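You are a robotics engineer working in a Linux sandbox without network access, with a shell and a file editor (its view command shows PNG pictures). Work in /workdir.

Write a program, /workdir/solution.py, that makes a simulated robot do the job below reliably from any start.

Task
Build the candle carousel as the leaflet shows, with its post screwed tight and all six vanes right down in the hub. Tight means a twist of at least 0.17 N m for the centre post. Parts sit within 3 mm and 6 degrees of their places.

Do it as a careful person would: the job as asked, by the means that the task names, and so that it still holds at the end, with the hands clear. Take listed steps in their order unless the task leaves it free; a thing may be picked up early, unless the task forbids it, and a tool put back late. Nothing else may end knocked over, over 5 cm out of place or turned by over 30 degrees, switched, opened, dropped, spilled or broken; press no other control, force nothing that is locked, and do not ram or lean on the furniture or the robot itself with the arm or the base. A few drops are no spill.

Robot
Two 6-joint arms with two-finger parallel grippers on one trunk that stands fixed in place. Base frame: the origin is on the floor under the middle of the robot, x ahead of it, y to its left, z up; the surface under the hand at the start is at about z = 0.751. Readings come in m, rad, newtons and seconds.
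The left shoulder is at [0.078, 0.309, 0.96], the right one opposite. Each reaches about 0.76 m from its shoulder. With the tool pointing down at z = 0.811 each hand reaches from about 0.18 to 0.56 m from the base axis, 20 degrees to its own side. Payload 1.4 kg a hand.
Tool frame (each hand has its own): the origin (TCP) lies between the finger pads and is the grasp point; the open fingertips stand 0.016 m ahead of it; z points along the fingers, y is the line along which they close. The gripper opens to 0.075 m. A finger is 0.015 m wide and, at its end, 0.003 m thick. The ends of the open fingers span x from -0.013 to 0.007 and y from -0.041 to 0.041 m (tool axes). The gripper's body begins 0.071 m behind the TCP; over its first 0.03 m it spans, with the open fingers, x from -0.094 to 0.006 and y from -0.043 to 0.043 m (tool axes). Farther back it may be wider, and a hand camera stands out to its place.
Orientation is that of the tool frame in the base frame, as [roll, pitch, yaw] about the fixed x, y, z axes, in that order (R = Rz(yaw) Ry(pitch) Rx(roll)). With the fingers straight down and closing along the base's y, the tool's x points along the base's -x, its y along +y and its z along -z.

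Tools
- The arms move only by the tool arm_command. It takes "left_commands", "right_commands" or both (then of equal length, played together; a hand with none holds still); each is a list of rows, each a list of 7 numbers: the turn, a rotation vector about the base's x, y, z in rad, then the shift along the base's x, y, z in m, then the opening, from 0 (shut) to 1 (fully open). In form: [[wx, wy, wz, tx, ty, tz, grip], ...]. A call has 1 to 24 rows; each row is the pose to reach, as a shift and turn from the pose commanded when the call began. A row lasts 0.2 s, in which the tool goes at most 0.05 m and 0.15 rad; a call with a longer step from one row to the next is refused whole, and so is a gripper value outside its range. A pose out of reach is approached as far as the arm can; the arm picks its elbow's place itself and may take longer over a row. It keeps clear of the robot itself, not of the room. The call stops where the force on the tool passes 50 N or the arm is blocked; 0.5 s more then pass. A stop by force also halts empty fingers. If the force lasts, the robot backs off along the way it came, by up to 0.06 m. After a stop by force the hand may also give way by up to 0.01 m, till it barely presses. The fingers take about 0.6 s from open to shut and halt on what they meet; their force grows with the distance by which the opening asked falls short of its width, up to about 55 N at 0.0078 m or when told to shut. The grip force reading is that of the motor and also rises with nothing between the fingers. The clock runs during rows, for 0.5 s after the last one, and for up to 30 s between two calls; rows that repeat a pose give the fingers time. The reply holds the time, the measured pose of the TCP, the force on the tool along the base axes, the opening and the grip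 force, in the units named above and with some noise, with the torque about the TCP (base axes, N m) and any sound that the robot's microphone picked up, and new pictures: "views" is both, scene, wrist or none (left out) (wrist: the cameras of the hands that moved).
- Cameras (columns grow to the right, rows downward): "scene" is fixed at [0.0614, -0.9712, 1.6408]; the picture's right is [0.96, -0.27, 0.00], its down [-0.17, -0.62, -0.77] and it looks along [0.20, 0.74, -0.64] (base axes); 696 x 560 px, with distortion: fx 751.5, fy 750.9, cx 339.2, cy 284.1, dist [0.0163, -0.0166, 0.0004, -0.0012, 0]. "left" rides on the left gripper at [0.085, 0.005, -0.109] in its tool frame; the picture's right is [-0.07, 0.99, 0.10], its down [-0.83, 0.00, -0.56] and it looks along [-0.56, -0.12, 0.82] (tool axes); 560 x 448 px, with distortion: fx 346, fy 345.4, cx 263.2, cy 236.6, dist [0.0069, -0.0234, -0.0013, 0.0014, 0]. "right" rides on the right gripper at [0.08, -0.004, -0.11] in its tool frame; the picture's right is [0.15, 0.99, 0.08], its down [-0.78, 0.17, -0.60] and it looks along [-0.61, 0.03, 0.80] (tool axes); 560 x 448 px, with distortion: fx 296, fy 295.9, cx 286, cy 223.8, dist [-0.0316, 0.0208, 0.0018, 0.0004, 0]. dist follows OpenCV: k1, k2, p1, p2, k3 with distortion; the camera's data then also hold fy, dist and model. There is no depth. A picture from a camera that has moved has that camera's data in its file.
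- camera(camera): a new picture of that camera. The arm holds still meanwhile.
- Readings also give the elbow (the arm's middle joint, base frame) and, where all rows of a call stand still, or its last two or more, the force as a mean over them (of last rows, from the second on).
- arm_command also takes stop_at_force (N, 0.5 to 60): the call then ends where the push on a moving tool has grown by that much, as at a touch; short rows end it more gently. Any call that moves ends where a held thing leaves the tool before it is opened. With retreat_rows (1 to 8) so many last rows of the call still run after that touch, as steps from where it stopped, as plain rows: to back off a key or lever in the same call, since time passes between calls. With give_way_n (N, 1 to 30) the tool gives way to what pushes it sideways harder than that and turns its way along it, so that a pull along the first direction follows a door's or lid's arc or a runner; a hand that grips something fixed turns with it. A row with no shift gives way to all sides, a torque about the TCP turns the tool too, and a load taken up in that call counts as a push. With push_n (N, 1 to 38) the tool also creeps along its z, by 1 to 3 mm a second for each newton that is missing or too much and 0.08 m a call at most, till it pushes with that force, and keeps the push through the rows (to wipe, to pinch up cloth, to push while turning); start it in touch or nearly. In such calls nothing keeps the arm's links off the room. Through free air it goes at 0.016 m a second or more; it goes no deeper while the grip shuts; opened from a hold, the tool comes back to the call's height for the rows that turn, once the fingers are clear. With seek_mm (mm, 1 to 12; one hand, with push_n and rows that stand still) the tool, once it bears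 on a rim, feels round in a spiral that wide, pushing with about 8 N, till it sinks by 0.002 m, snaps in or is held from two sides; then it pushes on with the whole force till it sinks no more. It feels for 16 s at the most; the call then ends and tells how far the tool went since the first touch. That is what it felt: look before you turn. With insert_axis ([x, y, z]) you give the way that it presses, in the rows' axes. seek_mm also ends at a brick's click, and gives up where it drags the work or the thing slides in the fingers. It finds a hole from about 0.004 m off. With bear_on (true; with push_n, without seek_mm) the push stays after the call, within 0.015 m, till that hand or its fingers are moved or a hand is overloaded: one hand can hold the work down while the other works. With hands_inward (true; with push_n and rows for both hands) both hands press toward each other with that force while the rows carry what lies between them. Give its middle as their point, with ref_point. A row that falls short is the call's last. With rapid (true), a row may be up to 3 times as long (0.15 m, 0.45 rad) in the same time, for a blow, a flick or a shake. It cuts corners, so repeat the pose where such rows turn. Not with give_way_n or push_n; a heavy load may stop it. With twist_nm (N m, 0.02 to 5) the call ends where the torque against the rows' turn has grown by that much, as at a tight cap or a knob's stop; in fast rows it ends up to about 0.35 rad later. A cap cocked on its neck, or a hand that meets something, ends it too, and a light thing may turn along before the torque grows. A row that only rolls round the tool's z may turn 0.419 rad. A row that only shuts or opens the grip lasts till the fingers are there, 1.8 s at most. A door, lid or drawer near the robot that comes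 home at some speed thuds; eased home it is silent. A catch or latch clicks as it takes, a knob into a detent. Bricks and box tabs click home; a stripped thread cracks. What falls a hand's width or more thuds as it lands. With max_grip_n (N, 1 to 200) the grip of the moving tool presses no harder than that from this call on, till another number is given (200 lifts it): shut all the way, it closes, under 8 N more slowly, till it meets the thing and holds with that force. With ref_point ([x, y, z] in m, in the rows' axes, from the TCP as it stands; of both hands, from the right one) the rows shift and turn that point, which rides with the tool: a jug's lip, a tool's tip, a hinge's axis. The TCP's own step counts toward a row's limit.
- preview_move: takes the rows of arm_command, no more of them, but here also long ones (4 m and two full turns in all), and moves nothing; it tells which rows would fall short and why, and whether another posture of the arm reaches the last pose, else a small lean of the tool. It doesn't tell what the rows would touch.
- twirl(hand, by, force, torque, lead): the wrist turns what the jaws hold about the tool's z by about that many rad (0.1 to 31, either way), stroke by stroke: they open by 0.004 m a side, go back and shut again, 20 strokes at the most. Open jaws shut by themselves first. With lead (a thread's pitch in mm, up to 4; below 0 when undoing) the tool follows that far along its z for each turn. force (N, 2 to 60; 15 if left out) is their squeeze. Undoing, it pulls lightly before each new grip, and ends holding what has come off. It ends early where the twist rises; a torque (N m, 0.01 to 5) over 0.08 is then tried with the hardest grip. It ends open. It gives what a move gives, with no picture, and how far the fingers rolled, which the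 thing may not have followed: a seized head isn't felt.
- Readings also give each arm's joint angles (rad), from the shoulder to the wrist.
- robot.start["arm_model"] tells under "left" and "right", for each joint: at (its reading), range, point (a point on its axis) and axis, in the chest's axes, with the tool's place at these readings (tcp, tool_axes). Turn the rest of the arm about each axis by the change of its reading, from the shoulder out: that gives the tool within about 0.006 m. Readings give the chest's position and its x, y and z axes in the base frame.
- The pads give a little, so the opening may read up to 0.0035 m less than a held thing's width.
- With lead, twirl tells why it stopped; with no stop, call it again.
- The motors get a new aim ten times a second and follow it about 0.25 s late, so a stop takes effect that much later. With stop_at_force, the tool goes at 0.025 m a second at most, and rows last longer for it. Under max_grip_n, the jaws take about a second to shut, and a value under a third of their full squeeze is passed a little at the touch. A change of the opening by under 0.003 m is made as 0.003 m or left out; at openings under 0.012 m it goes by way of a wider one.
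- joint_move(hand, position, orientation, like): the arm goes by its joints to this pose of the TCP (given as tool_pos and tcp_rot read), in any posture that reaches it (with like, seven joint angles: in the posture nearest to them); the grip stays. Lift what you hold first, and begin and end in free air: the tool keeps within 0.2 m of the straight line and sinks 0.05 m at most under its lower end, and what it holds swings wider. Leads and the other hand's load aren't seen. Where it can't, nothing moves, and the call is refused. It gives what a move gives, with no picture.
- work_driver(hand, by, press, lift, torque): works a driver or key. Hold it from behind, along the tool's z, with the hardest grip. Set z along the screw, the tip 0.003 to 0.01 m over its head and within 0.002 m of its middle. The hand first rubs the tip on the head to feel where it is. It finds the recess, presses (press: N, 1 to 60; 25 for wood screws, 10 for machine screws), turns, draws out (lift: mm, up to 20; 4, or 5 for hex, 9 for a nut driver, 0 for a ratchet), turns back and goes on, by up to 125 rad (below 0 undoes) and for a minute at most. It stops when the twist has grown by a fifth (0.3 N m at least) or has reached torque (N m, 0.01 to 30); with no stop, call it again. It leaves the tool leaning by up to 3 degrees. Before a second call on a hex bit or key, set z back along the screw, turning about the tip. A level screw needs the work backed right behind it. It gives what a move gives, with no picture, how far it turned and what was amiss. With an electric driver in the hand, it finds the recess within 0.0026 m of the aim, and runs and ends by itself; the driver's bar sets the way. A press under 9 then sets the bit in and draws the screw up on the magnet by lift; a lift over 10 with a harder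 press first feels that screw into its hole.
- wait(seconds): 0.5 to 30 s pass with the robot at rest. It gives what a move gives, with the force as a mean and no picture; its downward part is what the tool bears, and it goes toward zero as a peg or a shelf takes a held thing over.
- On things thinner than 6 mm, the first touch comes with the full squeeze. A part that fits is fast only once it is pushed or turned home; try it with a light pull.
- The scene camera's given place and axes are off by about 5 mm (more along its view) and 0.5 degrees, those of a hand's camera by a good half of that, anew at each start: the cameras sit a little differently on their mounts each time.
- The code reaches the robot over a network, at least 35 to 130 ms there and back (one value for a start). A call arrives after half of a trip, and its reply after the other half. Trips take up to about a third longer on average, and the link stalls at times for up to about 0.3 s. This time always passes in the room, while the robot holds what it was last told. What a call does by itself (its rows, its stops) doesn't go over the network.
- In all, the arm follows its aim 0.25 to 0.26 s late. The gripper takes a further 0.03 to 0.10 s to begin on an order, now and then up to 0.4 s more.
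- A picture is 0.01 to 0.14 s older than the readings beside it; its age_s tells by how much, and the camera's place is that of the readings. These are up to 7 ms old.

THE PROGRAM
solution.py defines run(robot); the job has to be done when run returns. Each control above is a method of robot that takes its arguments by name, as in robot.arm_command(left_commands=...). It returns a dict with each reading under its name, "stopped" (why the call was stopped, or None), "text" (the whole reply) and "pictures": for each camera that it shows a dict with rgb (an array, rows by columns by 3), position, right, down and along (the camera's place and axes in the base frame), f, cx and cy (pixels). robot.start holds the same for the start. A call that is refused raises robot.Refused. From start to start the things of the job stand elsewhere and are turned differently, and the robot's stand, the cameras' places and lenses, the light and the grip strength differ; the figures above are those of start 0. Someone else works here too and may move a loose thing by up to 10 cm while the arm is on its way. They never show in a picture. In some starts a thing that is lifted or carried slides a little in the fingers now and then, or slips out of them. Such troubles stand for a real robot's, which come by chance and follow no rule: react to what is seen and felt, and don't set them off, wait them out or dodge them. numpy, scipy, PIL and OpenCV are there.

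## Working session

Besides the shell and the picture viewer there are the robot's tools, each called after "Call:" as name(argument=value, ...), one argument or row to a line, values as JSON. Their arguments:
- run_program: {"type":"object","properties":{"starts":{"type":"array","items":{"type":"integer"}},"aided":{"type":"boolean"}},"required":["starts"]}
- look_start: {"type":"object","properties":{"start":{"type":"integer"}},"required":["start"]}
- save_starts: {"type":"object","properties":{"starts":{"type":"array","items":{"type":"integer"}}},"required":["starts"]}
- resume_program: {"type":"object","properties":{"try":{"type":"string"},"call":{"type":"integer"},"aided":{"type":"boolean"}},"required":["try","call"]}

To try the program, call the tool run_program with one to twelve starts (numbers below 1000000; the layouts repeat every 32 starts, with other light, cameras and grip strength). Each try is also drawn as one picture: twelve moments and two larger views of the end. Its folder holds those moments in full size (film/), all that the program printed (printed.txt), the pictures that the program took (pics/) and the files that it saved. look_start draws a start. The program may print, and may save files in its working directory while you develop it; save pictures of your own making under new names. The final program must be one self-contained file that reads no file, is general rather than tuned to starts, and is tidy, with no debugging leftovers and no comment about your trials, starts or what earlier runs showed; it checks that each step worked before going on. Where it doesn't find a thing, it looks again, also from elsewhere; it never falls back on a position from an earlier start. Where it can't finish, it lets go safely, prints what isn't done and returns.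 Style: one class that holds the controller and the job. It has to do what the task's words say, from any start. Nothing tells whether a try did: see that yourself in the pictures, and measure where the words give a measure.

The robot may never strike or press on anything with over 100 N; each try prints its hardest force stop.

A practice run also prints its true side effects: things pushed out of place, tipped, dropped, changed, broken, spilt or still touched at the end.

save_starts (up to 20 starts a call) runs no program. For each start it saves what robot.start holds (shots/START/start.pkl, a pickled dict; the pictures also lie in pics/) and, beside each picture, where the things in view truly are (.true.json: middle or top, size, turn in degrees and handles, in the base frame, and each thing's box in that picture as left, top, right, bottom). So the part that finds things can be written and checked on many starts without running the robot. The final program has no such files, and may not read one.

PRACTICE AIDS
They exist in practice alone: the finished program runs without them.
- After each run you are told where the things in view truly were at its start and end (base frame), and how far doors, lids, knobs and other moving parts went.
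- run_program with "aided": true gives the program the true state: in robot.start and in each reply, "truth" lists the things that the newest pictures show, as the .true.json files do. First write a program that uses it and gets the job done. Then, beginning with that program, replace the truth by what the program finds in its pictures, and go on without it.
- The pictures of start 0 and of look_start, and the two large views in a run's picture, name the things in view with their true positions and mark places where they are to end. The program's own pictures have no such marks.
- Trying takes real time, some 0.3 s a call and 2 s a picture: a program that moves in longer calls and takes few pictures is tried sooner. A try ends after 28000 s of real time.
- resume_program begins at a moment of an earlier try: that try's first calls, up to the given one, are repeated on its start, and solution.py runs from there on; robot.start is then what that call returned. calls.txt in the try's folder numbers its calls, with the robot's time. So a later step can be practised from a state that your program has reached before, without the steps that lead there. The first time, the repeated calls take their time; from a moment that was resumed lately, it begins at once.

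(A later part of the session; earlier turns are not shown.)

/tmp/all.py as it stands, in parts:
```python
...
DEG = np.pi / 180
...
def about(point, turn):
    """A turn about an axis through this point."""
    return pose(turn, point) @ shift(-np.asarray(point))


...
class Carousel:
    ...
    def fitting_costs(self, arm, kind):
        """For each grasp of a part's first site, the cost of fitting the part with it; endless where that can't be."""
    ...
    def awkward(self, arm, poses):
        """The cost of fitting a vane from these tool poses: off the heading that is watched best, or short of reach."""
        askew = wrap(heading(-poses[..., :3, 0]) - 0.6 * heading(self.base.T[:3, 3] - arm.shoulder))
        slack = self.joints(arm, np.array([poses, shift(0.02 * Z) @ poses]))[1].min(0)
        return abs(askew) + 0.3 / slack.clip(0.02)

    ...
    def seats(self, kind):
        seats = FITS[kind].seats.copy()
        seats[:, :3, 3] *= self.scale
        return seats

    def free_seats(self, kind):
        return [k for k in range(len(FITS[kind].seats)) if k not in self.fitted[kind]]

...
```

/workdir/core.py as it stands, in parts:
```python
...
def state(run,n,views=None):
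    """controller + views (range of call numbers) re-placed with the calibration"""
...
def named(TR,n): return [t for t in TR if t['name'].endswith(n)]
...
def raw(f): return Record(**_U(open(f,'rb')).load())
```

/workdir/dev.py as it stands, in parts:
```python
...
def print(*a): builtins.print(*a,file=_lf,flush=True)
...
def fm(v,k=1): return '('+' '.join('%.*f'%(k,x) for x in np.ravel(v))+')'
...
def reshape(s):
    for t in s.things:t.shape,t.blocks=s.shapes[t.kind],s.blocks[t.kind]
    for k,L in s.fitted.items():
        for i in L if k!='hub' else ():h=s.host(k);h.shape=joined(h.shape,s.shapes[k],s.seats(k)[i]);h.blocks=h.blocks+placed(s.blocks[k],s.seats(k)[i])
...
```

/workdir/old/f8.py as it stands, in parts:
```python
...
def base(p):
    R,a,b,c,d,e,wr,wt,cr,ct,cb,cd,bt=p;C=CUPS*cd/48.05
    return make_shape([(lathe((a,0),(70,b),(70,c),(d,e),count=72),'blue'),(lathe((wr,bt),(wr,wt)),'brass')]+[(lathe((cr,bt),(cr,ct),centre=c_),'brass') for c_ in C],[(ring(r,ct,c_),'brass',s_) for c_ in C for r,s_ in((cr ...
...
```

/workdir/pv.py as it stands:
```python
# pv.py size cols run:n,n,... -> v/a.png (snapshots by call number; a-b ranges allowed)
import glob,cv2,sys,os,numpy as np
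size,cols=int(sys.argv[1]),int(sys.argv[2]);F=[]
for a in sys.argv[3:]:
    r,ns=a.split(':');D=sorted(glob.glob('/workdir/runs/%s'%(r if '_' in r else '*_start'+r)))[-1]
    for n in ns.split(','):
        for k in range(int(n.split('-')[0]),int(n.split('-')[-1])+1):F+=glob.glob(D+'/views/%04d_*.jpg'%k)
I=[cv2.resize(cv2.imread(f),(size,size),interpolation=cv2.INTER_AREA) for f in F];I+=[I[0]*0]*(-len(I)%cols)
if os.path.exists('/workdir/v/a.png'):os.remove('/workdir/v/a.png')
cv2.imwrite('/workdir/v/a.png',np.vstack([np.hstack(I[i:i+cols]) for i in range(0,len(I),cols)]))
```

Call:
run_program(
  starts=[8,23,62,31,1,2,7],
  aided=true,
)

```text
start 8: the program ran to its end; ended at 2614 s after 1357 calls; force stops 0; side effects: the hand isn't clear of carousel vane; picture: runs/041_start8/film.png
truly, at the start (base frame, m): carousel base middle [0.54, 0.143, 0.764], turned 39.0 degrees; thin red candle middle [0.483, -0.094, 0.803], turned -152.0 degrees; thin red candle middle [0.493, -0.143, 0.803], turned -52.0 degrees; thin red candle middle [0.503, -0.193, 0.803], turned 65.0 degrees; thin red candle middle [0.513, -0.243, 0.803], turned 18.0 degrees; vane hub middle [0.613, -0.098, 0.771], turned 145.0 degrees; wooden vane middle [0.449, 0.488, 0.779], turned -92.0 degrees; wooden vane middle [0.535, 0.485, 0.779], turned -92.0 degrees; wooden vane middle [0.724, 0.485, 0.758], turned -100.0 degrees; wooden vane middle [0.418, 0.351, 0.759], turned -40.0 degrees; wooden vane middle [0.53, 0.355, 0.779], turned -92.0 degrees; wooden vane middle [0.617, 0.352, 0.779], turned -92.0 degrees; centre post middle [0.656, -0.195, 0.838], turned -166.0 degrees; wick pin middle [0.37, 0.672, 0.807], turned -180.0 degrees; vane board middle [0.532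, 0.418, 0.763], turned -92.0 degrees; mould half middle [0.669, -0.386, 0.8], turned 71.0 degrees
truly, at the end (base frame, m): carousel base middle [0.468, 0.126, 0.764], turned -41.0 degrees; thin red candle middle [0.415, 0.122, 0.806], turned 12.0 degrees; thin red candle middle [0.471, 0.073, 0.806], turned 142.0 degrees; thin red candle middle [0.521, 0.129, 0.806], turned 137.0 degrees; vane hub middle [0.468, 0.125, 0.922], turned 59.0 degrees; wooden vane middle [0.439, 0.177, 0.935], turned 119.0 degrees; wooden vane middle [0.498, 0.176, 0.937], turned 59.0 degrees; wooden vane middle [0.738, 0.486, 0.758], turned -86.0 degrees; wooden vane middle [0.436, 0.075, 0.935], turned -121.0 degrees; wooden vane middle [0.496, 0.074, 0.936], turned -61.0 degrees; wooden vane middle [0.408, 0.127, 0.933], turned 179.0 degrees; centre post middle [0.468, 0.126, 0.849], turned -66.0 degrees; vane board middle [0.532, 0.418, 0.763], turned -92.0 degrees; carousel leaflet middle [0.831, 0.148, 0.879], turned -85.0 degrees; carousel post board middle [0.583, -0.151, 0.761], turned -79.0 degrees; yellow t-shirt middle [1.037, 0.223, 0.792], its own corners (two of the hem, then the upper outer ends) [[0.936, 0.256, 0.748], [0.968, 0.241, 0.748], [0.944, 0.175, 0.777], [0.944, 0.189, 0.75]], the middle of its top edge [1.097, 0.207, 0.825], 12% lying open

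start 23: the program ran to its end; ended at 5705 s after 2638 calls; force stops 0; side effects: none; picture: runs/041_start23/film.png
truly, at the start (base frame, m): carousel base middle [0.502, -0.115, 0.772], turned 170.0 degrees; thin red candle middle [0.414, -0.332, 0.812], turned 37.0 degrees; thin red candle middle [0.421, -0.383, 0.812], turned 170.0 degrees; thin red candle middle [0.428, -0.434, 0.812], turned 158.0 degrees; thin red candle middle [0.435, -0.485, 0.812], turned 174.0 degrees; vane hub middle [0.547, -0.349, 0.78], turned 107.0 degrees; wooden vane middle [0.445, 0.241, 0.769], turned 145.0 degrees; wooden vane middle [0.572, 0.246, 0.788], turned -94.0 degrees; wooden vane middle [0.71, 0.232, 0.774], turned 78.0 degrees; wooden vane middle [0.475, 0.12, 0.788], turned -94.0 degrees; wooden vane middle [0.542, 0.064, 0.769], turned -118.0 degrees; wooden vane middle [0.65, 0.108, 0.788], turned -94.0 degrees; centre post middle [0.584, -0.414, 0.848], turned -65.0 degrees; black bag middle [0.32, 0.743, 0.953], its own corners [[0.166, 0.565, 0.953], [0.428, 0.534, 0.956], [0.474, 0.931, 0.953], [0.212, 0.962, 0.953]], 100% lying open; mould half middle [0.484, -0.666, 0.805], turned 108.0 degrees; carousel post board middle [0.511, -0.397, 0.77], turned -82.0 degrees
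truly, at the end (base frame, m): carousel base middle [0.446, -0.126, 0.772], turned 107.0 degrees; thin red candle middle [0.471, -0.079, 0.815], turned -51.0 degrees; thin red candle middle [0.493, -0.152, 0.815], turned -137.0 degrees; thin red candle middle [0.42, -0.174, 0.815], turned -163.0 degrees; thin red candle middle [0.398, -0.101, 0.815], turned 145.0 degrees; vane hub middle [0.446, -0.126, 0.933], turned 67.0 degrees; wooden vane middle [0.481, -0.173, 0.95], turned -53.0 degrees; wooden vane middle [0.505, -0.119, 0.948], turned 6.0 degrees; wooden vane middle [0.386, -0.133, 0.947], turned -173.0 degrees; wooden vane middle [0.468, -0.071, 0.946], turned 68.0 degrees; wooden vane middle [0.409, -0.078, 0.944], turned 127.0 degrees; wooden vane middle [0.423, -0.181, 0.949], turned -112.0 degrees; centre post middle [0.446, -0.126, 0.859], turned -30.0 degrees; carousel post board middle [0.511, -0.397, 0.77], turned -82.0 degrees; vane board middle [0.569, 0.177, 0.772], turned -94.0 degrees; mould half middle [0.484, -0.666, 0.805], turned 108.0 degrees

start 62: the program ran to its end; ended at 3196 s after 1635 calls; force stops 0; side effects: none; picture: runs/041_start62/film.png
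truly, at the start (base frame, m): carousel base middle [0.515, 0.125, 0.776], turned 111.0 degrees; thin red candle middle [0.444, -0.079, 0.816], turned -26.0 degrees; thin red candle middle [0.442, -0.13, 0.816], turned -159.0 degrees; thin red candle middle [0.44, -0.181, 0.816], turned -170.0 degrees; thin red candle middle [0.438, -0.233, 0.816], turned -163.0 degrees; vane hub middle [0.552, -0.08, 0.783], turned -132.0 degrees; wooden vane middle [0.471, 0.497, 0.792], turned -99.0 degrees; wooden vane middle [0.557, 0.483, 0.792], turned -99.0 degrees; wooden vane middle [0.679, 0.481, 0.777], turned -114.0 degrees; wooden vane middle [0.45, 0.368, 0.792], turned -99.0 degrees; wooden vane middle [0.535, 0.353, 0.792], turned -99.0 degrees; wooden vane middle [0.621, 0.339, 0.792], turned -99.0 degrees; centre post middle [0.607, -0.193, 0.851], turned -161.0 degrees; mould half middle [0.538, -0.447, 0.808], turned -8.0 degrees; carousel post board middle [0.528, -0.159, 0.774], turned -92.0 degrees; vane board middle [0.546, 0.416, 0.776], turned -99.0 degrees
truly, at the end (base frame, m): carousel base middle [0.457, 0.096, 0.776], turned 46.0 degrees; thin red candle middle [0.456, 0.149, 0.819], turned -88.0 degrees; thin red candle middle [0.404, 0.095, 0.819], turned -149.0 degrees; thin red candle middle [0.458, 0.043, 0.819], turned -94.0 degrees; thin red candle middle [0.51, 0.097, 0.819], turned -44.0 degrees; vane hub middle [0.457, 0.096, 0.936], turned -35.0 degrees; wooden vane middle [0.505, 0.061, 0.951], turned -35.0 degrees; wooden vane middle [0.462, 0.155, 0.951], turned 85.0 degrees; wooden vane middle [0.403, 0.071, 0.948], turned -155.0 degrees; wooden vane middle [0.452, 0.036, 0.948], turned -95.0 degrees; wooden vane middle [0.51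, 0.121, 0.952], turned 26.0 degrees; wooden vane middle [0.408, 0.129, 0.949], turned 146.0 degrees; centre post middle [0.457, 0.096, 0.862], turned -65.0 degrees; mould half middle [0.538, -0.447, 0.808], turned -8.0 degrees; vane board middle [0.544, 0.415, 0.776], turned -99.0 degrees; carousel post board middle [0.528, -0.159, 0.774], turned -92.0 degrees

start 31: the program ran to its end; ended at 2361 s after 1274 calls; force stops 0; side effects: none; picture: runs/041_start31/film.png
truly, at the start (base frame, m): carousel base middle [0.44, 0.017, 0.761], turned -168.0 degrees; thin red candle middle [0.315, -0.199, 0.799], turned 135.0 degrees; thin red candle middle [0.317, -0.249, 0.799], turned 66.0 degrees; thin red candle middle [0.318, -0.299, 0.799], turned 25.0 degrees; thin red candle middle [0.32, -0.348, 0.799], turned -65.0 degrees; vane hub middle [0.445, -0.181, 0.768], turned 44.0 degrees; wooden vane middle [0.311, 0.378, 0.756], turned -51.0 degrees; wooden vane middle [0.438, 0.374, 0.776], turned -95.0 degrees; wooden vane middle [0.523, 0.367, 0.776], turned -95.0 degrees; wooden vane middle [0.29, 0.257, 0.756], turned -34.0 degrees; wooden vane middle [0.421, 0.22, 0.767], turned -47.0 degrees; wooden vane middle [0.512, 0.24, 0.776], turned -95.0 degrees; centre post middle [0.475, -0.329, 0.834], turned 176.0 degrees; carousel post board middle [0.402, -0.271, 0.759], turned -88.0 degrees; vane board middle [0.433, 0.308, 0.761], turned -95.0 degrees; carousel leaflet middle [0.681, 0.003, 0.877], turned -93.0 degrees
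truly, at the end (base frame, m): carousel base middle [0.35, 0.021, 0.761], turned 123.0 degrees; thin red candle middle [0.36, 0.071, 0.803], turned 107.0 degrees; thin red candle middle [0.299, 0.031, 0.803], turned 59.0 degrees; thin red candle middle [0.4, 0.01, 0.803], turned -156.0 degrees; thin red candle middle [0.339, -0.03, 0.803], turned 104.0 degrees; vane hub middle [0.35, 0.021, 0.917], turned -149.0 degrees; wooden vane middle [0.401, -0.007, 0.928], turned -28.0 degrees; wooden vane middle [0.301, -0.01, 0.93], turned -148.0 degrees; wooden vane middle [0.299, 0.048, 0.932], turned 152.0 degrees; wooden vane middle [0.349, 0.078, 0.932], turned 92.0 degrees; wooden vane middle [0.351, -0.038, 0.929], turned -90.0 degrees; wooden vane middle [0.4, 0.05, 0.93], turned 32.0 degrees; centre post middle [0.35, 0.021, 0.845], turned 105.0 degrees; carousel post board middle [0.402, -0.271, 0.759], turned -88.0 degrees; vane board middle [0.433, 0.308, 0.761], turned -95.0 degrees

start 1: the program ran to its end; ended at 2049 s after 1095 calls; force stops 0; side effects: none; picture: runs/041_start1/film.png
truly, at the start (base frame, m): carousel base middle [0.499, -0.046, 0.776], turned 3.0 degrees; thin red candle middle [0.433, -0.274, 0.814], turned 108.0 degrees; thin red candle middle [0.435, -0.324, 0.814], turned 75.0 degrees; thin red candle middle [0.437, -0.374, 0.814], turned -18.0 degrees; thin red candle middle [0.439, -0.423, 0.814], turned -76.0 degrees; vane hub middle [0.562, -0.266, 0.783], turned 89.0 degrees; wooden vane middle [0.442, 0.33, 0.791], turned -93.0 degrees; wooden vane middle [0.527, 0.325, 0.791], turned -93.0 degrees; wooden vane middle [0.611, 0.321, 0.791], turned -93.0 degrees; wooden vane middle [0.435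, 0.203, 0.791], turned -93.0 degrees; wooden vane middle [0.515, 0.145, 0.771], turned 56.0 degrees; wooden vane middle [0.604, 0.193, 0.791], turned -93.0 degrees; centre post middle [0.61, -0.374, 0.849], turned 104.0 degrees; black bag middle [0.275, 0.787, 0.958], its own corners [[0.13, 0.601, 0.957], [0.392, 0.583, 0.96], [0.42, 0.981, 0.957], [0.157, 1.0, 0.957]], 100% lying open; mould half middle [0.535, -0.608, 0.813], turned 161.0 degrees; vane board middle [0.523, 0.26, 0.776], turned -93.0 degrees
truly, at the end (base frame, m): carousel base middle [0.443, 0.022, 0.776], turned -118.0 degrees; thin red candle middle [0.393, 0.007, 0.817], turned 166.0 degrees; thin red candle middle [0.492, 0.036, 0.817], turned 135.0 degrees; thin red candle middle [0.457, -0.028, 0.817], turned 46.0 degrees; thin red candle middle [0.428, 0.071, 0.817], turned -136.0 degrees; vane hub middle [0.443, 0.022, 0.932], turned 99.0 degrees; wooden vane middle [0.496, 0.002, 0.948], turned -20.0 degrees; wooden vane middle [0.487, 0.059, 0.945], turned 39.0 degrees; wooden vane middle [0.434, 0.08, 0.943], turned 98.0 degrees; wooden vane middle [0.451, -0.035, 0.947], turned -81.0 degrees; wooden vane middle [0.397, -0.013, 0.944], turned -142.0 degrees; wooden vane middle [0.388, 0.044, 0.942], turned 159.0 degrees; centre post middle [0.443, 0.022, 0.86], turned 169.0 degrees; carousel post board middle [0.521, -0.345, 0.774], turned -88.0 degrees; vane board middle [0.523, 0.26, 0.776], turned -93.0 degrees; mould half middle [0.535, -0.608, 0.813], turned 161.0 degrees

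start 2: the program ran to its end; ended at 2041 s after 1096 calls; force stops 0; side effects: none; picture: runs/041_start2/film.png
truly, at the start (base frame, m): carousel base middle [0.472, 0.139, 0.756], turned 142.0 degrees; thin red candle middle [0.391, -0.097, 0.792], turned -115.0 degrees; thin red candle middle [0.39, -0.143, 0.792], turned 149.0 degrees; thin red candle middle [0.389, -0.189, 0.792], turned -179.0 degrees; thin red candle middle [0.388, -0.235, 0.792], turned -38.0 degrees; vane hub middle [0.52, -0.156, 0.763], turned -79.0 degrees; wooden vane middle [0.406, 0.501, 0.77], turned -109.0 degrees; wooden vane middle [0.48, 0.475, 0.77], turned -109.0 degrees; wooden vane middle [0.554, 0.45, 0.77], turned -109.0 degrees; wooden vane middle [0.367, 0.389, 0.77], turned -109.0 degrees; wooden vane middle [0.455, 0.336, 0.757], turned 73.0 degrees; wooden vane middle [0.515, 0.338, 0.77], turned -109.0 degrees; centre post middle [0.504, -0.207, 0.824], turned -90.0 degrees; carousel post board middle [0.468, -0.168, 0.754], turned -91.0 degrees; vane board middle [0.46, 0.417, 0.756], turned -109.0 degrees
truly, at the end (base frame, m): carousel base middle [0.393, 0.066, 0.756], turned 56.0 degrees; thin red candle middle [0.346, 0.057, 0.794], turned -125.0 degrees; thin red candle middle [0.384, 0.114, 0.794], turned -162.0 degrees; thin red candle middle [0.44, 0.076, 0.794], turned 121.0 degrees; vane hub middle [0.393, 0.066, 0.9], turned 1.0 degrees; wooden vane middle [0.42, 0.02, 0.913], turned -59.0 degrees; wooden vane middle [0.366, 0.112, 0.914], turned 121.0 degrees; wooden vane middle [0.367, 0.02, 0.913], turned -120.0 degrees; wooden vane middle [0.34, 0.066, 0.913], turned -179.0 degrees; wooden vane middle [0.42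, 0.113, 0.913], turned 60.0 degrees; wooden vane middle [0.447, 0.067, 0.913], turned 0.0 degrees; centre post middle [0.393, 0.066, 0.834], turned -38.0 degrees; vane board middle [0.46, 0.417, 0.756], turned -109.0 degrees; carousel post board middle [0.468, -0.167, 0.754], turned -92.0 degrees

start 7: the program ran to its end; ended at 2296 s after 1191 calls; force stops 1, the hardest at 50 N; side effects: none; picture: runs/041_start7/film.png
truly, at the start (base frame, m): carousel base middle [0.396, 0.047, 0.766], turned 124.0 degrees; thin red candle middle [0.356, -0.223, 0.805], turned -74.0 degrees; thin red candle middle [0.36, -0.273, 0.805], turned 36.0 degrees; thin red candle middle [0.365, -0.324, 0.805], turned 35.0 degrees; thin red candle middle [0.369, -0.374, 0.805], turned 154.0 degrees; vane hub middle [0.469, -0.224, 0.773], turned -112.0 degrees; wooden vane middle [0.344, 0.373, 0.761], turned 11.0 degrees; wooden vane middle [0.477, 0.346, 0.772], turned -168.0 degrees; wooden vane middle [0.565, 0.372, 0.781], turned -95.0 degrees; wooden vane middle [0.382, 0.258, 0.781], turned -95.0 degrees; wooden vane middle [0.468, 0.25, 0.781], turned -95.0 degrees; wooden vane middle [0.591, 0.236, 0.767], turned -113.0 degrees; centre post middle [0.532, -0.305, 0.84], turned -178.0 degrees; carousel post board middle [0.448, -0.291, 0.763], turned -85.0 degrees; vane board middle [0.473, 0.312, 0.765], turned -95.0 degrees; carousel leaflet middle [0.724, -0.003, 0.881], turned -92.0 degrees
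truly, at the end (base frame, m): carousel base middle [0.376, 0.004, 0.766], turned 71.0 degrees; thin red candle middle [0.328, -0.019, 0.808], turned 21.0 degrees; thin red candle middle [0.353, 0.051, 0.808], turned 60.0 degrees; thin red candle middle [0.423, 0.027, 0.808], turned -149.0 degrees; thin red candle middle [0.399, -0.043, 0.808], turned -42.0 degrees; vane hub middle [0.376, 0.004, 0.924], turned 169.0 degrees; wooden vane middle [0.415, 0.049, 0.935], turned 50.0 degrees; wooden vane middle [0.338, -0.04, 0.94], turned -131.0 degrees; wooden vane middle [0.395, -0.051, 0.938], turned -71.0 degrees; wooden vane middle [0.357, 0.06, 0.938], turned 109.0 degrees; wooden vane middle [0.319, 0.016, 0.94], turned 169.0 degrees; wooden vane middle [0.434, -0.007, 0.936], turned -11.0 degrees; centre post middle [0.376, 0.004, 0.851], turned -27.0 degrees; carousel post board middle [0.448, -0.291, 0.763], turned -85.0 degrees; vane board middle [0.473, 0.313, 0.765], turned -95.0 degrees
```

```bash
cd /workdir && ./sm
```

```text
041_start1 #1095 t2049 END real 2184 cpu 179 post 1 candle 4 hub 1 vane 6 relay 4
041_start2 #1096 t2041 END real 2052 cpu 142 post 1 candle 4 hub 1 vane 6 relay 0
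041_start7 #1191 t2296 END real 2271 cpu 193 post 1 candle 4 hub 1 vane 6 relay 6
   #961 vane: stopped in row 1 (left hand): the force on the tool passed its limit at 50 N (the [take grip send]
   #1033 vane: the vane isn't in the fingers as it was taken. [hand_over see_hold see_hold]
041_start8 #1357 t2614 END real 2615 cpu 263 post 1 candle 4 hub 1 vane 5 relay 6
   #403 post: stopped in row 8 (right hand): the arm was blocked; the commanded pose is now the [follow play send]
   #649 candle: the candle doesn't sit right down. [install]
   #1026 vane: the vane isn't where it was seen. [reach_for locate locate]
   #1058 vane: the vane isn't where it was seen. [reach_for locate locate]
   #1061 vane: no room for the right arm. [free_hands put_down choose]
   #1091 vane: the vane isn't where it was seen. [reach_for locate locate]
   #1094 vane: no room for the right arm. [free_hands put_down choose]
   #1303 vane: the fingers don't get round the vane. [pick reach_for reach_for]
   #1357 vane: the fingers missed the vane. [pick take take]
041_start23 #2638 t5705 END real 6149 cpu 623 post 1 candle 4 hub 1 vane 6 relay 12
   #148 post: the post sticks. [install fetch pick]
   #2034 vane: no seat can be reached with the vane. [install start_part bring_over]
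   #2345 vane: the vane sticks. [install fetch pick]
   #2399 vane: the vane isn't where it was seen. [reach_for locate locate]
041_start31 #1274 t2361 END real 2482 cpu 220 post 1 candle 4 hub 1 vane 6 relay 1
   #441 candle: the candle isn't where it was seen. [reach_for locate locate]
   #628 candle: the candle doesn't sit right down. [install]
   #1016 vane: the vane isn't in the fingers as it was taken. [hand_over see_hold see_hold]
   #1191 vane: the vane doesn't sit right down. [install]
041_start62 #1635 t3196 END real 3198 cpu 367 post 1 candle 4 hub 1 vane 6 relay 4
   #148 post: the post sticks. [install fetch pick]
   #986 vane: stopped in row 10 (left hand): the held thing left the tool; the commanded pose i [travel play send]
   #1057 vane: the vane isn't where it was seen. [reach_for locate locate]
   #1213 vane: the vane isn't where it was seen. [reach_for locate locate]
   #1380 vane: the fingers don't get round the vane. [pick reach_for reach_for]
   #1437 vane: the fingers don't get round the vane. [pick reach_for reach_for]
   #1495 vane: the fingers missed the vane. [pick take take]
```

```bash
cd /workdir && grep -E "CHECKPOINT|seat |grasp .* (vane|post|base)" runs/041_start23/out.txt | cut -c1-75 | awk '{$2="";print}' | uniq -f2 -c | tail -62 | cut -c5-; grep -c "grasp .* hub" runs/041_start*/out.txt
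```

```text
  1 #0  CHECKPOINT get_bearings
  1 #56  CHECKPOINT place_stand
  1 #63  grasp right base cost 1.4 r0 w22 lean 23 slack 0.66 lag(-0.4 0.3 -
  1 #69  CHECKPOINT tune_arms
  1 #133  CHECKPOINT install post
  1 #143  grasp right post cost 2.1 r0 w24 lean 30 slack 0.34 lag(0.8 -0.2
  1 #148  CHECKPOINT setback
  1 #280  grasp right post cost 2.4 r0 w24 lean 38 slack 0.25 lag(-0.6 0.3
  1 #284  seat 0 cost 0.6
  1 #317  grasp right post cost 5.7 r1 w24 lean 23 slack 0.57 lag(-0.7 0.3
  1 #516  CHECKPOINT install candle
  1 #528  seat 2 cost 0.5
  1 #573  CHECKPOINT install candle
  1 #584  seat 1 cost 0.5
  1 #620  CHECKPOINT install candle
  1 #631  seat 3 cost 1.2
  1 #660  CHECKPOINT install candle
  1 #670  seat 0 cost 1.5
  1 #703  CHECKPOINT install hub
  1 #716  seat 0 cost 0.6
  1 #746  CHECKPOINT install vane
  1 #753  grasp right vane cost 2.8 r0 w4 lean 23 slack 0.19 lag(0.4 0.2 1
  1 #757  seat 4 cost 2.4
  1 #798  CHECKPOINT install vane
  1 #805  grasp left vane cost 9.2 r2 w47 lean 33 slack 0.72 lag(-0.2 -0.3
  1 #821  grasp right vane cost 5.6 r1 w4 lean 75 slack 0.52 lag(0.5 -0.4
  1 #837  grasp left vane cost 4.3 r0 w4 lean 38 slack 0.45 lag(-0.0 -0.5
  1 #842  seat 0 cost 3.3
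  1 #892  CHECKPOINT install vane
  1 #912  grasp left vane cost 9.3 r2 w47 lean 31 slack 0.58 lag(-0.3 0.1
  1 #930  grasp right vane cost 5.5 r1 w4 lean 75 slack 0.78 lag(0.1 0.7 0
  1 #950  grasp left vane cost 4.3 r0 w4 lean 38 slack 0.45 lag(0.2 -0.1 0
  1 #955  seat 5 cost 3.0
  1 #1011  CHECKPOINT install vane
  1 #1109  grasp left vane cost 9.6 r2 w47 lean 31 slack 0.18 lag(-0.4 1.0
  1 #1124  grasp right vane cost 5.5 r1 w4 lean 75 slack 0.78 lag(0.4 0.3
  1 #1139  grasp left vane cost 4.3 r0 w4 lean 38 slack 0.45 lag(0.3 0.5 -
 10 #1144  seat 1 cost inf
  1 Setback:  seat can be reached with the vane.
  1 #2034  CHECKPOINT setback
  1 #2070  grasp right vane cost 4.9 r1 w47 lean 133 slack 0.81 lag(-0.6 -
  1 #2084  grasp left vane cost 4.3 r0 w4 lean 38 slack 0.76 lag(0.2 -0.1
  2 #2089  seat 1 cost inf
  1 #2271  seat 3 cost 3.4
  1 #2315  CHECKPOINT install vane
  1 #2341  grasp left vane cost 11.0 r2 w13 lean 90 slack 0.76 lag(0.7 -0.
  2 #2345  CHECKPOINT setback
  1 #2450  grasp left vane cost 10.0 r2 w4 lean 37 slack 0.11 lag(0.6 0.1
  1 #2465  grasp right vane cost 5.0 r1 w47 lean 149 slack 0.70 lag(-0.4 -
  1 #2479  grasp left vane cost 4.0 r0 w4 lean 38 slack 0.55 lag(0.3 -0.6
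  1 #2484  seat 2 cost 4.9
  1 #2533  CHECKPOINT install vane
  1 #2568  grasp left vane cost 11.2 r2 w13 lean 90 slack 0.13 lag(-0.0 -0
  1 #2582  grasp right vane cost 4.9 r1 w47 lean 147 slack 0.83 lag(-0.5 -
  1 #2598  grasp left vane cost 4.0 r0 w4 lean 38 slack 0.65 lag(0.0 -0.4
  1 #2603  seat 1 cost 5.3
runs/041_start1/out.txt:8
runs/041_start2/out.txt:4
runs/041_start23/out.txt:96
runs/041_start31/out.txt:3
runs/041_start62/out.txt:11
runs/041_start7/out.txt:6
runs/041_start8/out.txt:2
```

```bash
cd /workdir && ./lr 041_start8 385 404; ./lr 041_start8 1005 1135 'hub'; ./lr 041_start8 1285 1360 hub; python3 pv.py 400 4 8:1022,1024,1026,1058,1091,1291,1293,1350
```

```text
#385 stroke -0.00
#387 locate base (0.0 0.0 -0.8)d (0.6 0.6 0.3)mm m0.88 err(-1 -9 0) tilt 0/0
#389 meas post h0.2 (0.1 0.1) (-0.3 -0.2) m0.95 0.86 lag(-0.9 -0.5 -2.2) F(-0 1 0) w42.1 P57
#395 stroke 0.38
#397 locate base (0.1 0.1 -15.2)d (0.7 2.4 0.0)mm m0.89 err(-1 -9 0) tilt 1/0
#399 meas post h-0.2 (0.1 0.2) (-0.2 -0.2) m0.93 0.87 lag(-0.4 -0.8 -1.1) F(1 1 -0) w42.1 P-8
 !#403 arm_command stopped in row 8 (right hand): the arm was blocked; the commanded pose is now the measured one
Setback: stopped in row 8 (right hand): the arm was blocked; the commanded pose is now the measured one.
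#403 at install > screw_home > tighten > tighten > follow > play > send
#1006 held (0.1 -0.0 0.2)d (-0.0 0.3 -0.5)mm m0.79 lag(-0.7 -0.5 -2.9) F(1 -0 -0) w45.0
#1010 held (-0.4 -0.1 0.1)d (0.1 -0.2 0.2)mm m0.87 lag(-1.1 0.6 -3.6) F(-0 0 1) w45.0
#1012 locate vane (-0.8 -0.0 -0.7)d (3.3 1.5 1.0)mm m0.98 err(-2 -3 -2) tilt 100/99 dyaw -1
#1014 locate vane (-0.2 -0.1 -0.1)d (2.1 0.1 -1.6)mm m0.98 err(0 -2 -3) tilt 100/99 dyaw -1
#1016 grasp right vane cost 5.5 r1 w4 lean 90 slack 0.77 lag(0.6 0.0 -1.2) F(-0 0 0) w22.0
#1021 held (-0.2 -0.2 0.1)d (-0.2 -0.4 -0.2)mm m0.98 lag(1.2 0.6 -0.3) F(-0 -0 -0) w3.1
#1024 held (-0.4 -0.2 -0.1)d (0.0 0.1 -0.1)mm m0.91 lag(0.7 -0.0 -2.2) F(-1 -1 1) w3.1
#1026 locate vane (-0.0 -0.0 0.0)d (0.0 0.0 0.0)mm m0.97 err(3 -6 -0) tilt 91/90 dyaw -1
#1026 reach lag(3.1 2.0 3.0) F(-1 0 1) w22.0
Setback: the vane isn't where it was seen.
#1026 at install > fetch > hand_over > reach_for > reach_for > locate > locate
#1056 held (0.2 -0.0 -0.0)d (-0.1 -0.1 -0.1)mm m0.84 lag(0.2 -0.3 -0.2) F(0 0 1) w3.1
#1058 locate vane (-0.0 -0.0 0.0)d (0.0 0.0 0.0)mm m0.92 err(2 -5 -3) tilt 91/90 dyaw -1
#1058 reach lag(1.4 -1.0 4.4) F(0 0 0) w21.8
Setback: the vane isn't where it was seen.
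#1058 at install > fetch > hand_over > reach_for > reach_for > locate > locate
Setback: no room for the right arm.
#1061 at free_hands > put_down > choose
#1089 held (0.5 0.2 -0.6)d (-0.2 0.0 -0.4)mm m0.72 lag(0.2 -0.8 -0.8) F(-0 -0 1) w3.1
#1091 locate vane (-0.0 -0.0 0.0)d (-0.0 -0.0 0.0)mm m0.97 err(4 -7 -1) tilt 90/90 dyaw -2
#1091 reach lag(0.3 1.9 0.4) F(-1 0 -0) w63.8
Setback: the vane isn't where it was seen.
#1091 at install > fetch > hand_over > reach_for > reach_for > locate > locate
Setback: no room for the right arm.
#1094 at free_hands > put_down > choose
#1122 held (0.4 -0.1 0.8)d (0.1 -0.1 0.2)mm m0.85 lag(0.6 -0.0 -0.9) F(0 0 -0) w3.1
#1124 locate vane (-0.8 -0.3 -0.0)d (-2.2 -1.9 0.5)mm m0.86 err(0 -6 -2) tilt 169/170 dyaw -1
#1126 locate vane (0.6 1.3 -2.8)d (0.2 -0.1 0.5)mm m0.87 err(-1 -6 -1) tilt 171/170 dyaw 2
#1130 grasp left vane cost 5.0 r1 w2 lean 120 slack 0.76 lag(-0.0 0.1 -1.1) F(-1 1 -1) w19.8
#1135 held (0.2 -2.8 0.6)d (0.0 2.4 -2.7)mm m0.91 lag(0.9 -0.3 0.3) F(0 -0 0) w1.1
#1289 try cost 20.9 w2/12 slant 36 at (69 13 7) lee 0
#1291 locate vane (1.1 -0.1 -2.4)d (-4.8 -3.0 -0.0)mm m0.95 err(7 -3 -6) tilt 137/137 dyaw 1
#1293 locate vane (1.1 -0.4 -0.3)d (1.5 -0.7 -1.3)mm m0.95 err(9 -5 -6) tilt 138/137 dyaw 1
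#1303 reach lag(4.5 0.6 8.1) F(-3 -1 1) w11.9
Setback: the fingers don't get round the vane.
#1303 at install > fetch > pick > reach_for > reach_for
#1347 map 6 missing {} edge 0.36 base (0.467 0.120 0.745) 0.91
 vane (0.73 0.48 0.75) 0.94 err(3 -7 -5) tilt 137/137 dyaw -1
#1347 try cost 20.2 w2/12 slant 36 at (67 13 8) lee 6
#1349 locate vane (1.1 -1.1 1.9)d (1.2 -0.2 -2.7)mm m0.94 err(3 -8 -2) tilt 138/137 dyaw -3
#1351 locate vane (-0.0 -0.8 3.1)d (0.4 -5.2 -1.6)mm m0.87 err(6 -9 -4) tilt 138/137 dyaw -6
#1355 grasp left vane cost 20.2 r2 w2 lean 88 slack 0.31 lag(0.3 -0.0 1.8) F(-6 -2 2) w12.0
#1357 take lag(2.4 1.1 2.8) F(-0 -0 0) w12.0
Setback: the fingers missed the vane.
#1357 at install > fetch > pick > take > take
```

View /workdir/v/a.png

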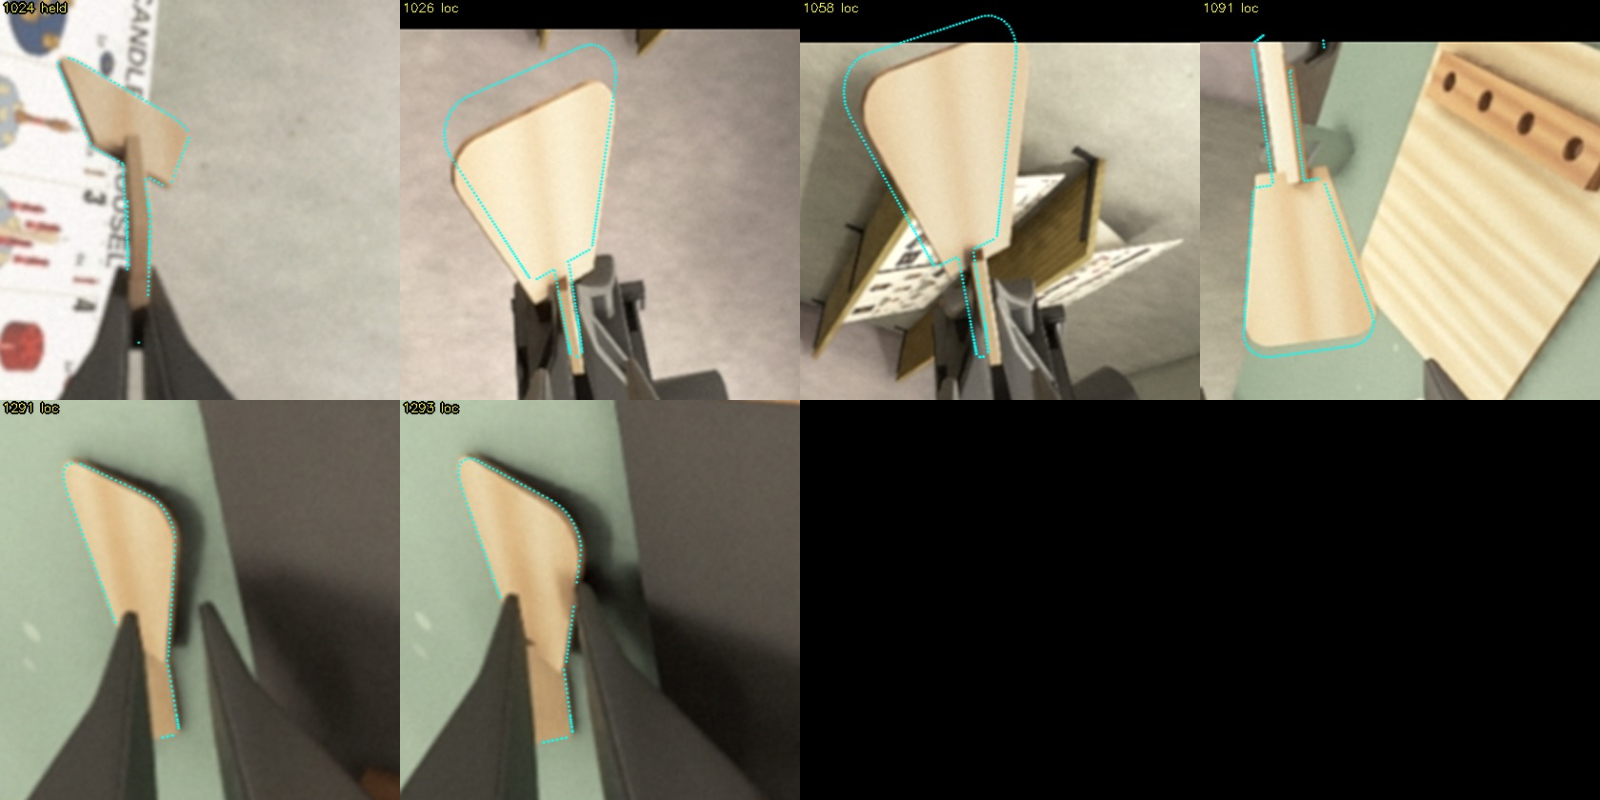

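```bash
cd /workdir && export OMP_NUM_THREADS=1 && grep -n "def filled" -A14 src/*.py | cut -d- -f3-; grep -n "def likeness" -B22 -A8 src/c_vision.py | cut -d- -f2-; cat > t14.py <<'EOF'
from core import *
s=state('041_start23',1011)[0];reshape(s)
for arm in s.arms:
    c=s.fitting_costs(arm,'vane');F=s.grasps['vane'][0];print(arm.side,[(F.yaw[k],F.lean[k],round(c[k],1)) for k in np.flatnonzero(np.isfinite(c))])
    g=F.T[c.argmin()];turns=np.arange(-180,180,10)
    homes=s.hub.T@s.seats('vane')[s.free_seats('vane')[:1]]@g
    costs=s.awkward(arm,about(s.base.T[:3,3],-turns[:,None,None]*DEG*Z)@homes).min(1);print(fm(np.roll(costs,-costs.argmin()+9)[:19]))
Y_=[]
for f in sorted(glob.glob('runs/041_start23/views/1[01]*.pkl')):
    v=raw(f);Y_+=[(int(f[-8:-4]),int(t['yaw'])) for t in named(v.truth,'vane hub')]
print([y for y,z in zip(Y_[1:],Y_) if abs(y[1]-z[1])>2])
EOF
python3 t14.py
```

```text
src/c_vision.py:221:def filled(view, thing, others):
    """How much of the thing's visible bulk shows its stuff."""
    stuff, eye = thing.shape.pieces[0].stuff, view.T[:3, 3]
    dots = np.vstack([apply(thing.T, piece.centre + part * (piece.corners - piece.centre))
                      for piece in thing.shape.pieces if piece.stuff == stuff for part in (0.3, 0.6)])
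    free = sample(view.valid, project(view, dots[None]))[0] > 0.99
    for other in [thing, *others, *view.hands]:
        for piece in other.shape.pieces:
            if other is not thing or piece.stuff != stuff:
                free &= first_hit(piece, apply(inv(other.T), eye), apply(inv(other.T), dots), 1 * MM) > 1
    return (likeness(view, stuff, project(view, dots[None]))[0] @ free + 3) / (free.sum() + 3)


def slide_onto(view, thing, stuff, reach):
    """Moves the thing across the picture, by up to reach pixels, onto the best patch of its stuff."""

def colour_maps(rgb, white):
    """How much each pixel looks like each stuff, in steps of 1/200."""
    logs = np.log(cv2.GaussianBlur(rgb.astype(np.float32), (0, 0), 0.8) / white + 6)
    warm, yellow, light = logs[..., 0] - logs[..., 1], logs[..., 1] - logs[..., 2], logs.max(2)
    red, not_green = step((warm - 0.8 * yellow - 0.3) / 0.04), step((warm + 0.06) / 0.015)
    glare = step((rgb[..., :2].min(2) - 243.0) / 3)
    wood = np.maximum(step((warm + yellow + 0.12 * (light - 5) - 0.105) / 0.02) * not_green, glare)
    paper = step((light - 5.05) / 0.06) * step((0.02 - yellow) / 0.02) * step((warm + 0.1) / 0.015)
    maps = {"red": step((warm - 0.3 * yellow - 0.34) / 0.03),
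            "ruddy": step((warm - 0.8 * yellow - 0.17) / 0.04) * step((warm - 0.25) / 0.04),
            "blue": step((-yellow - 0.17) / 0.04),
            "green": (1 - not_green) * step((yellow + 0.08) / 0.02),
            "brass": step((yellow - 0.3) / 0.08) * step((0.8 * yellow - warm) / 0.05),
            "brown": step((warm - 0.2) / 0.025) * step((0.42 - warm + 0.8 * yellow) / 0.04),
            "pale": wood * (1 - red),
            "slate": not_green,
            "white": cv2.morphologyEx(paper, cv2.MORPH_CLOSE, np.ones((61, 61), np.uint8)),
            "dark": np.clip(5 - light, 0, 1.2)}
    return {stuff: np.rint(200 * image).astype(np.uint8) for stuff, image in maps.items()}


34:def likeness(view, stuff, pixels=None):
    """How much these pixels, or all of them, look like the stuff."""
    return (view.maps[stuff] if pixels is None else sample(view.maps[stuff], pixels)) / np.float32(200)


def camera_pose(picture):
    return frame(picture["position"], np.array(picture["along"]), np.array(picture["right"]))


left [(180.0, 37.5, 3.1)]
(16.3 16.2 16.0 15.8 15.6 15.5 15.3 4.7 2.4 2.2 2.5 3.4 15.8 15.9 16.1 16.3 16.5 16.6 16.8)
right [(0.0, 22.5, 0.7), (0.0, 30.0, 0.7), (0.0, 37.5, 0.8), (180.0, 15.0, 2.5), (180.0, 22.5, 2.0), (180.0, 30.0, 2.1), (180.0, 37.5, 2.2)]
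(16.6 8.2 3.3 2.3 1.9 1.6 1.4 1.2 1.0 0.8 0.9 1.1 1.3 1.5 1.9 2.6 4.5 16.3 16.5)
[(1022, -99), (1036, -164), (1047, -102), (1059, -167), (1071, -108), (1084, -170), (1095, -109), (1156, -173), (1171, -114), (1182, -177), (1193, -117)]
```

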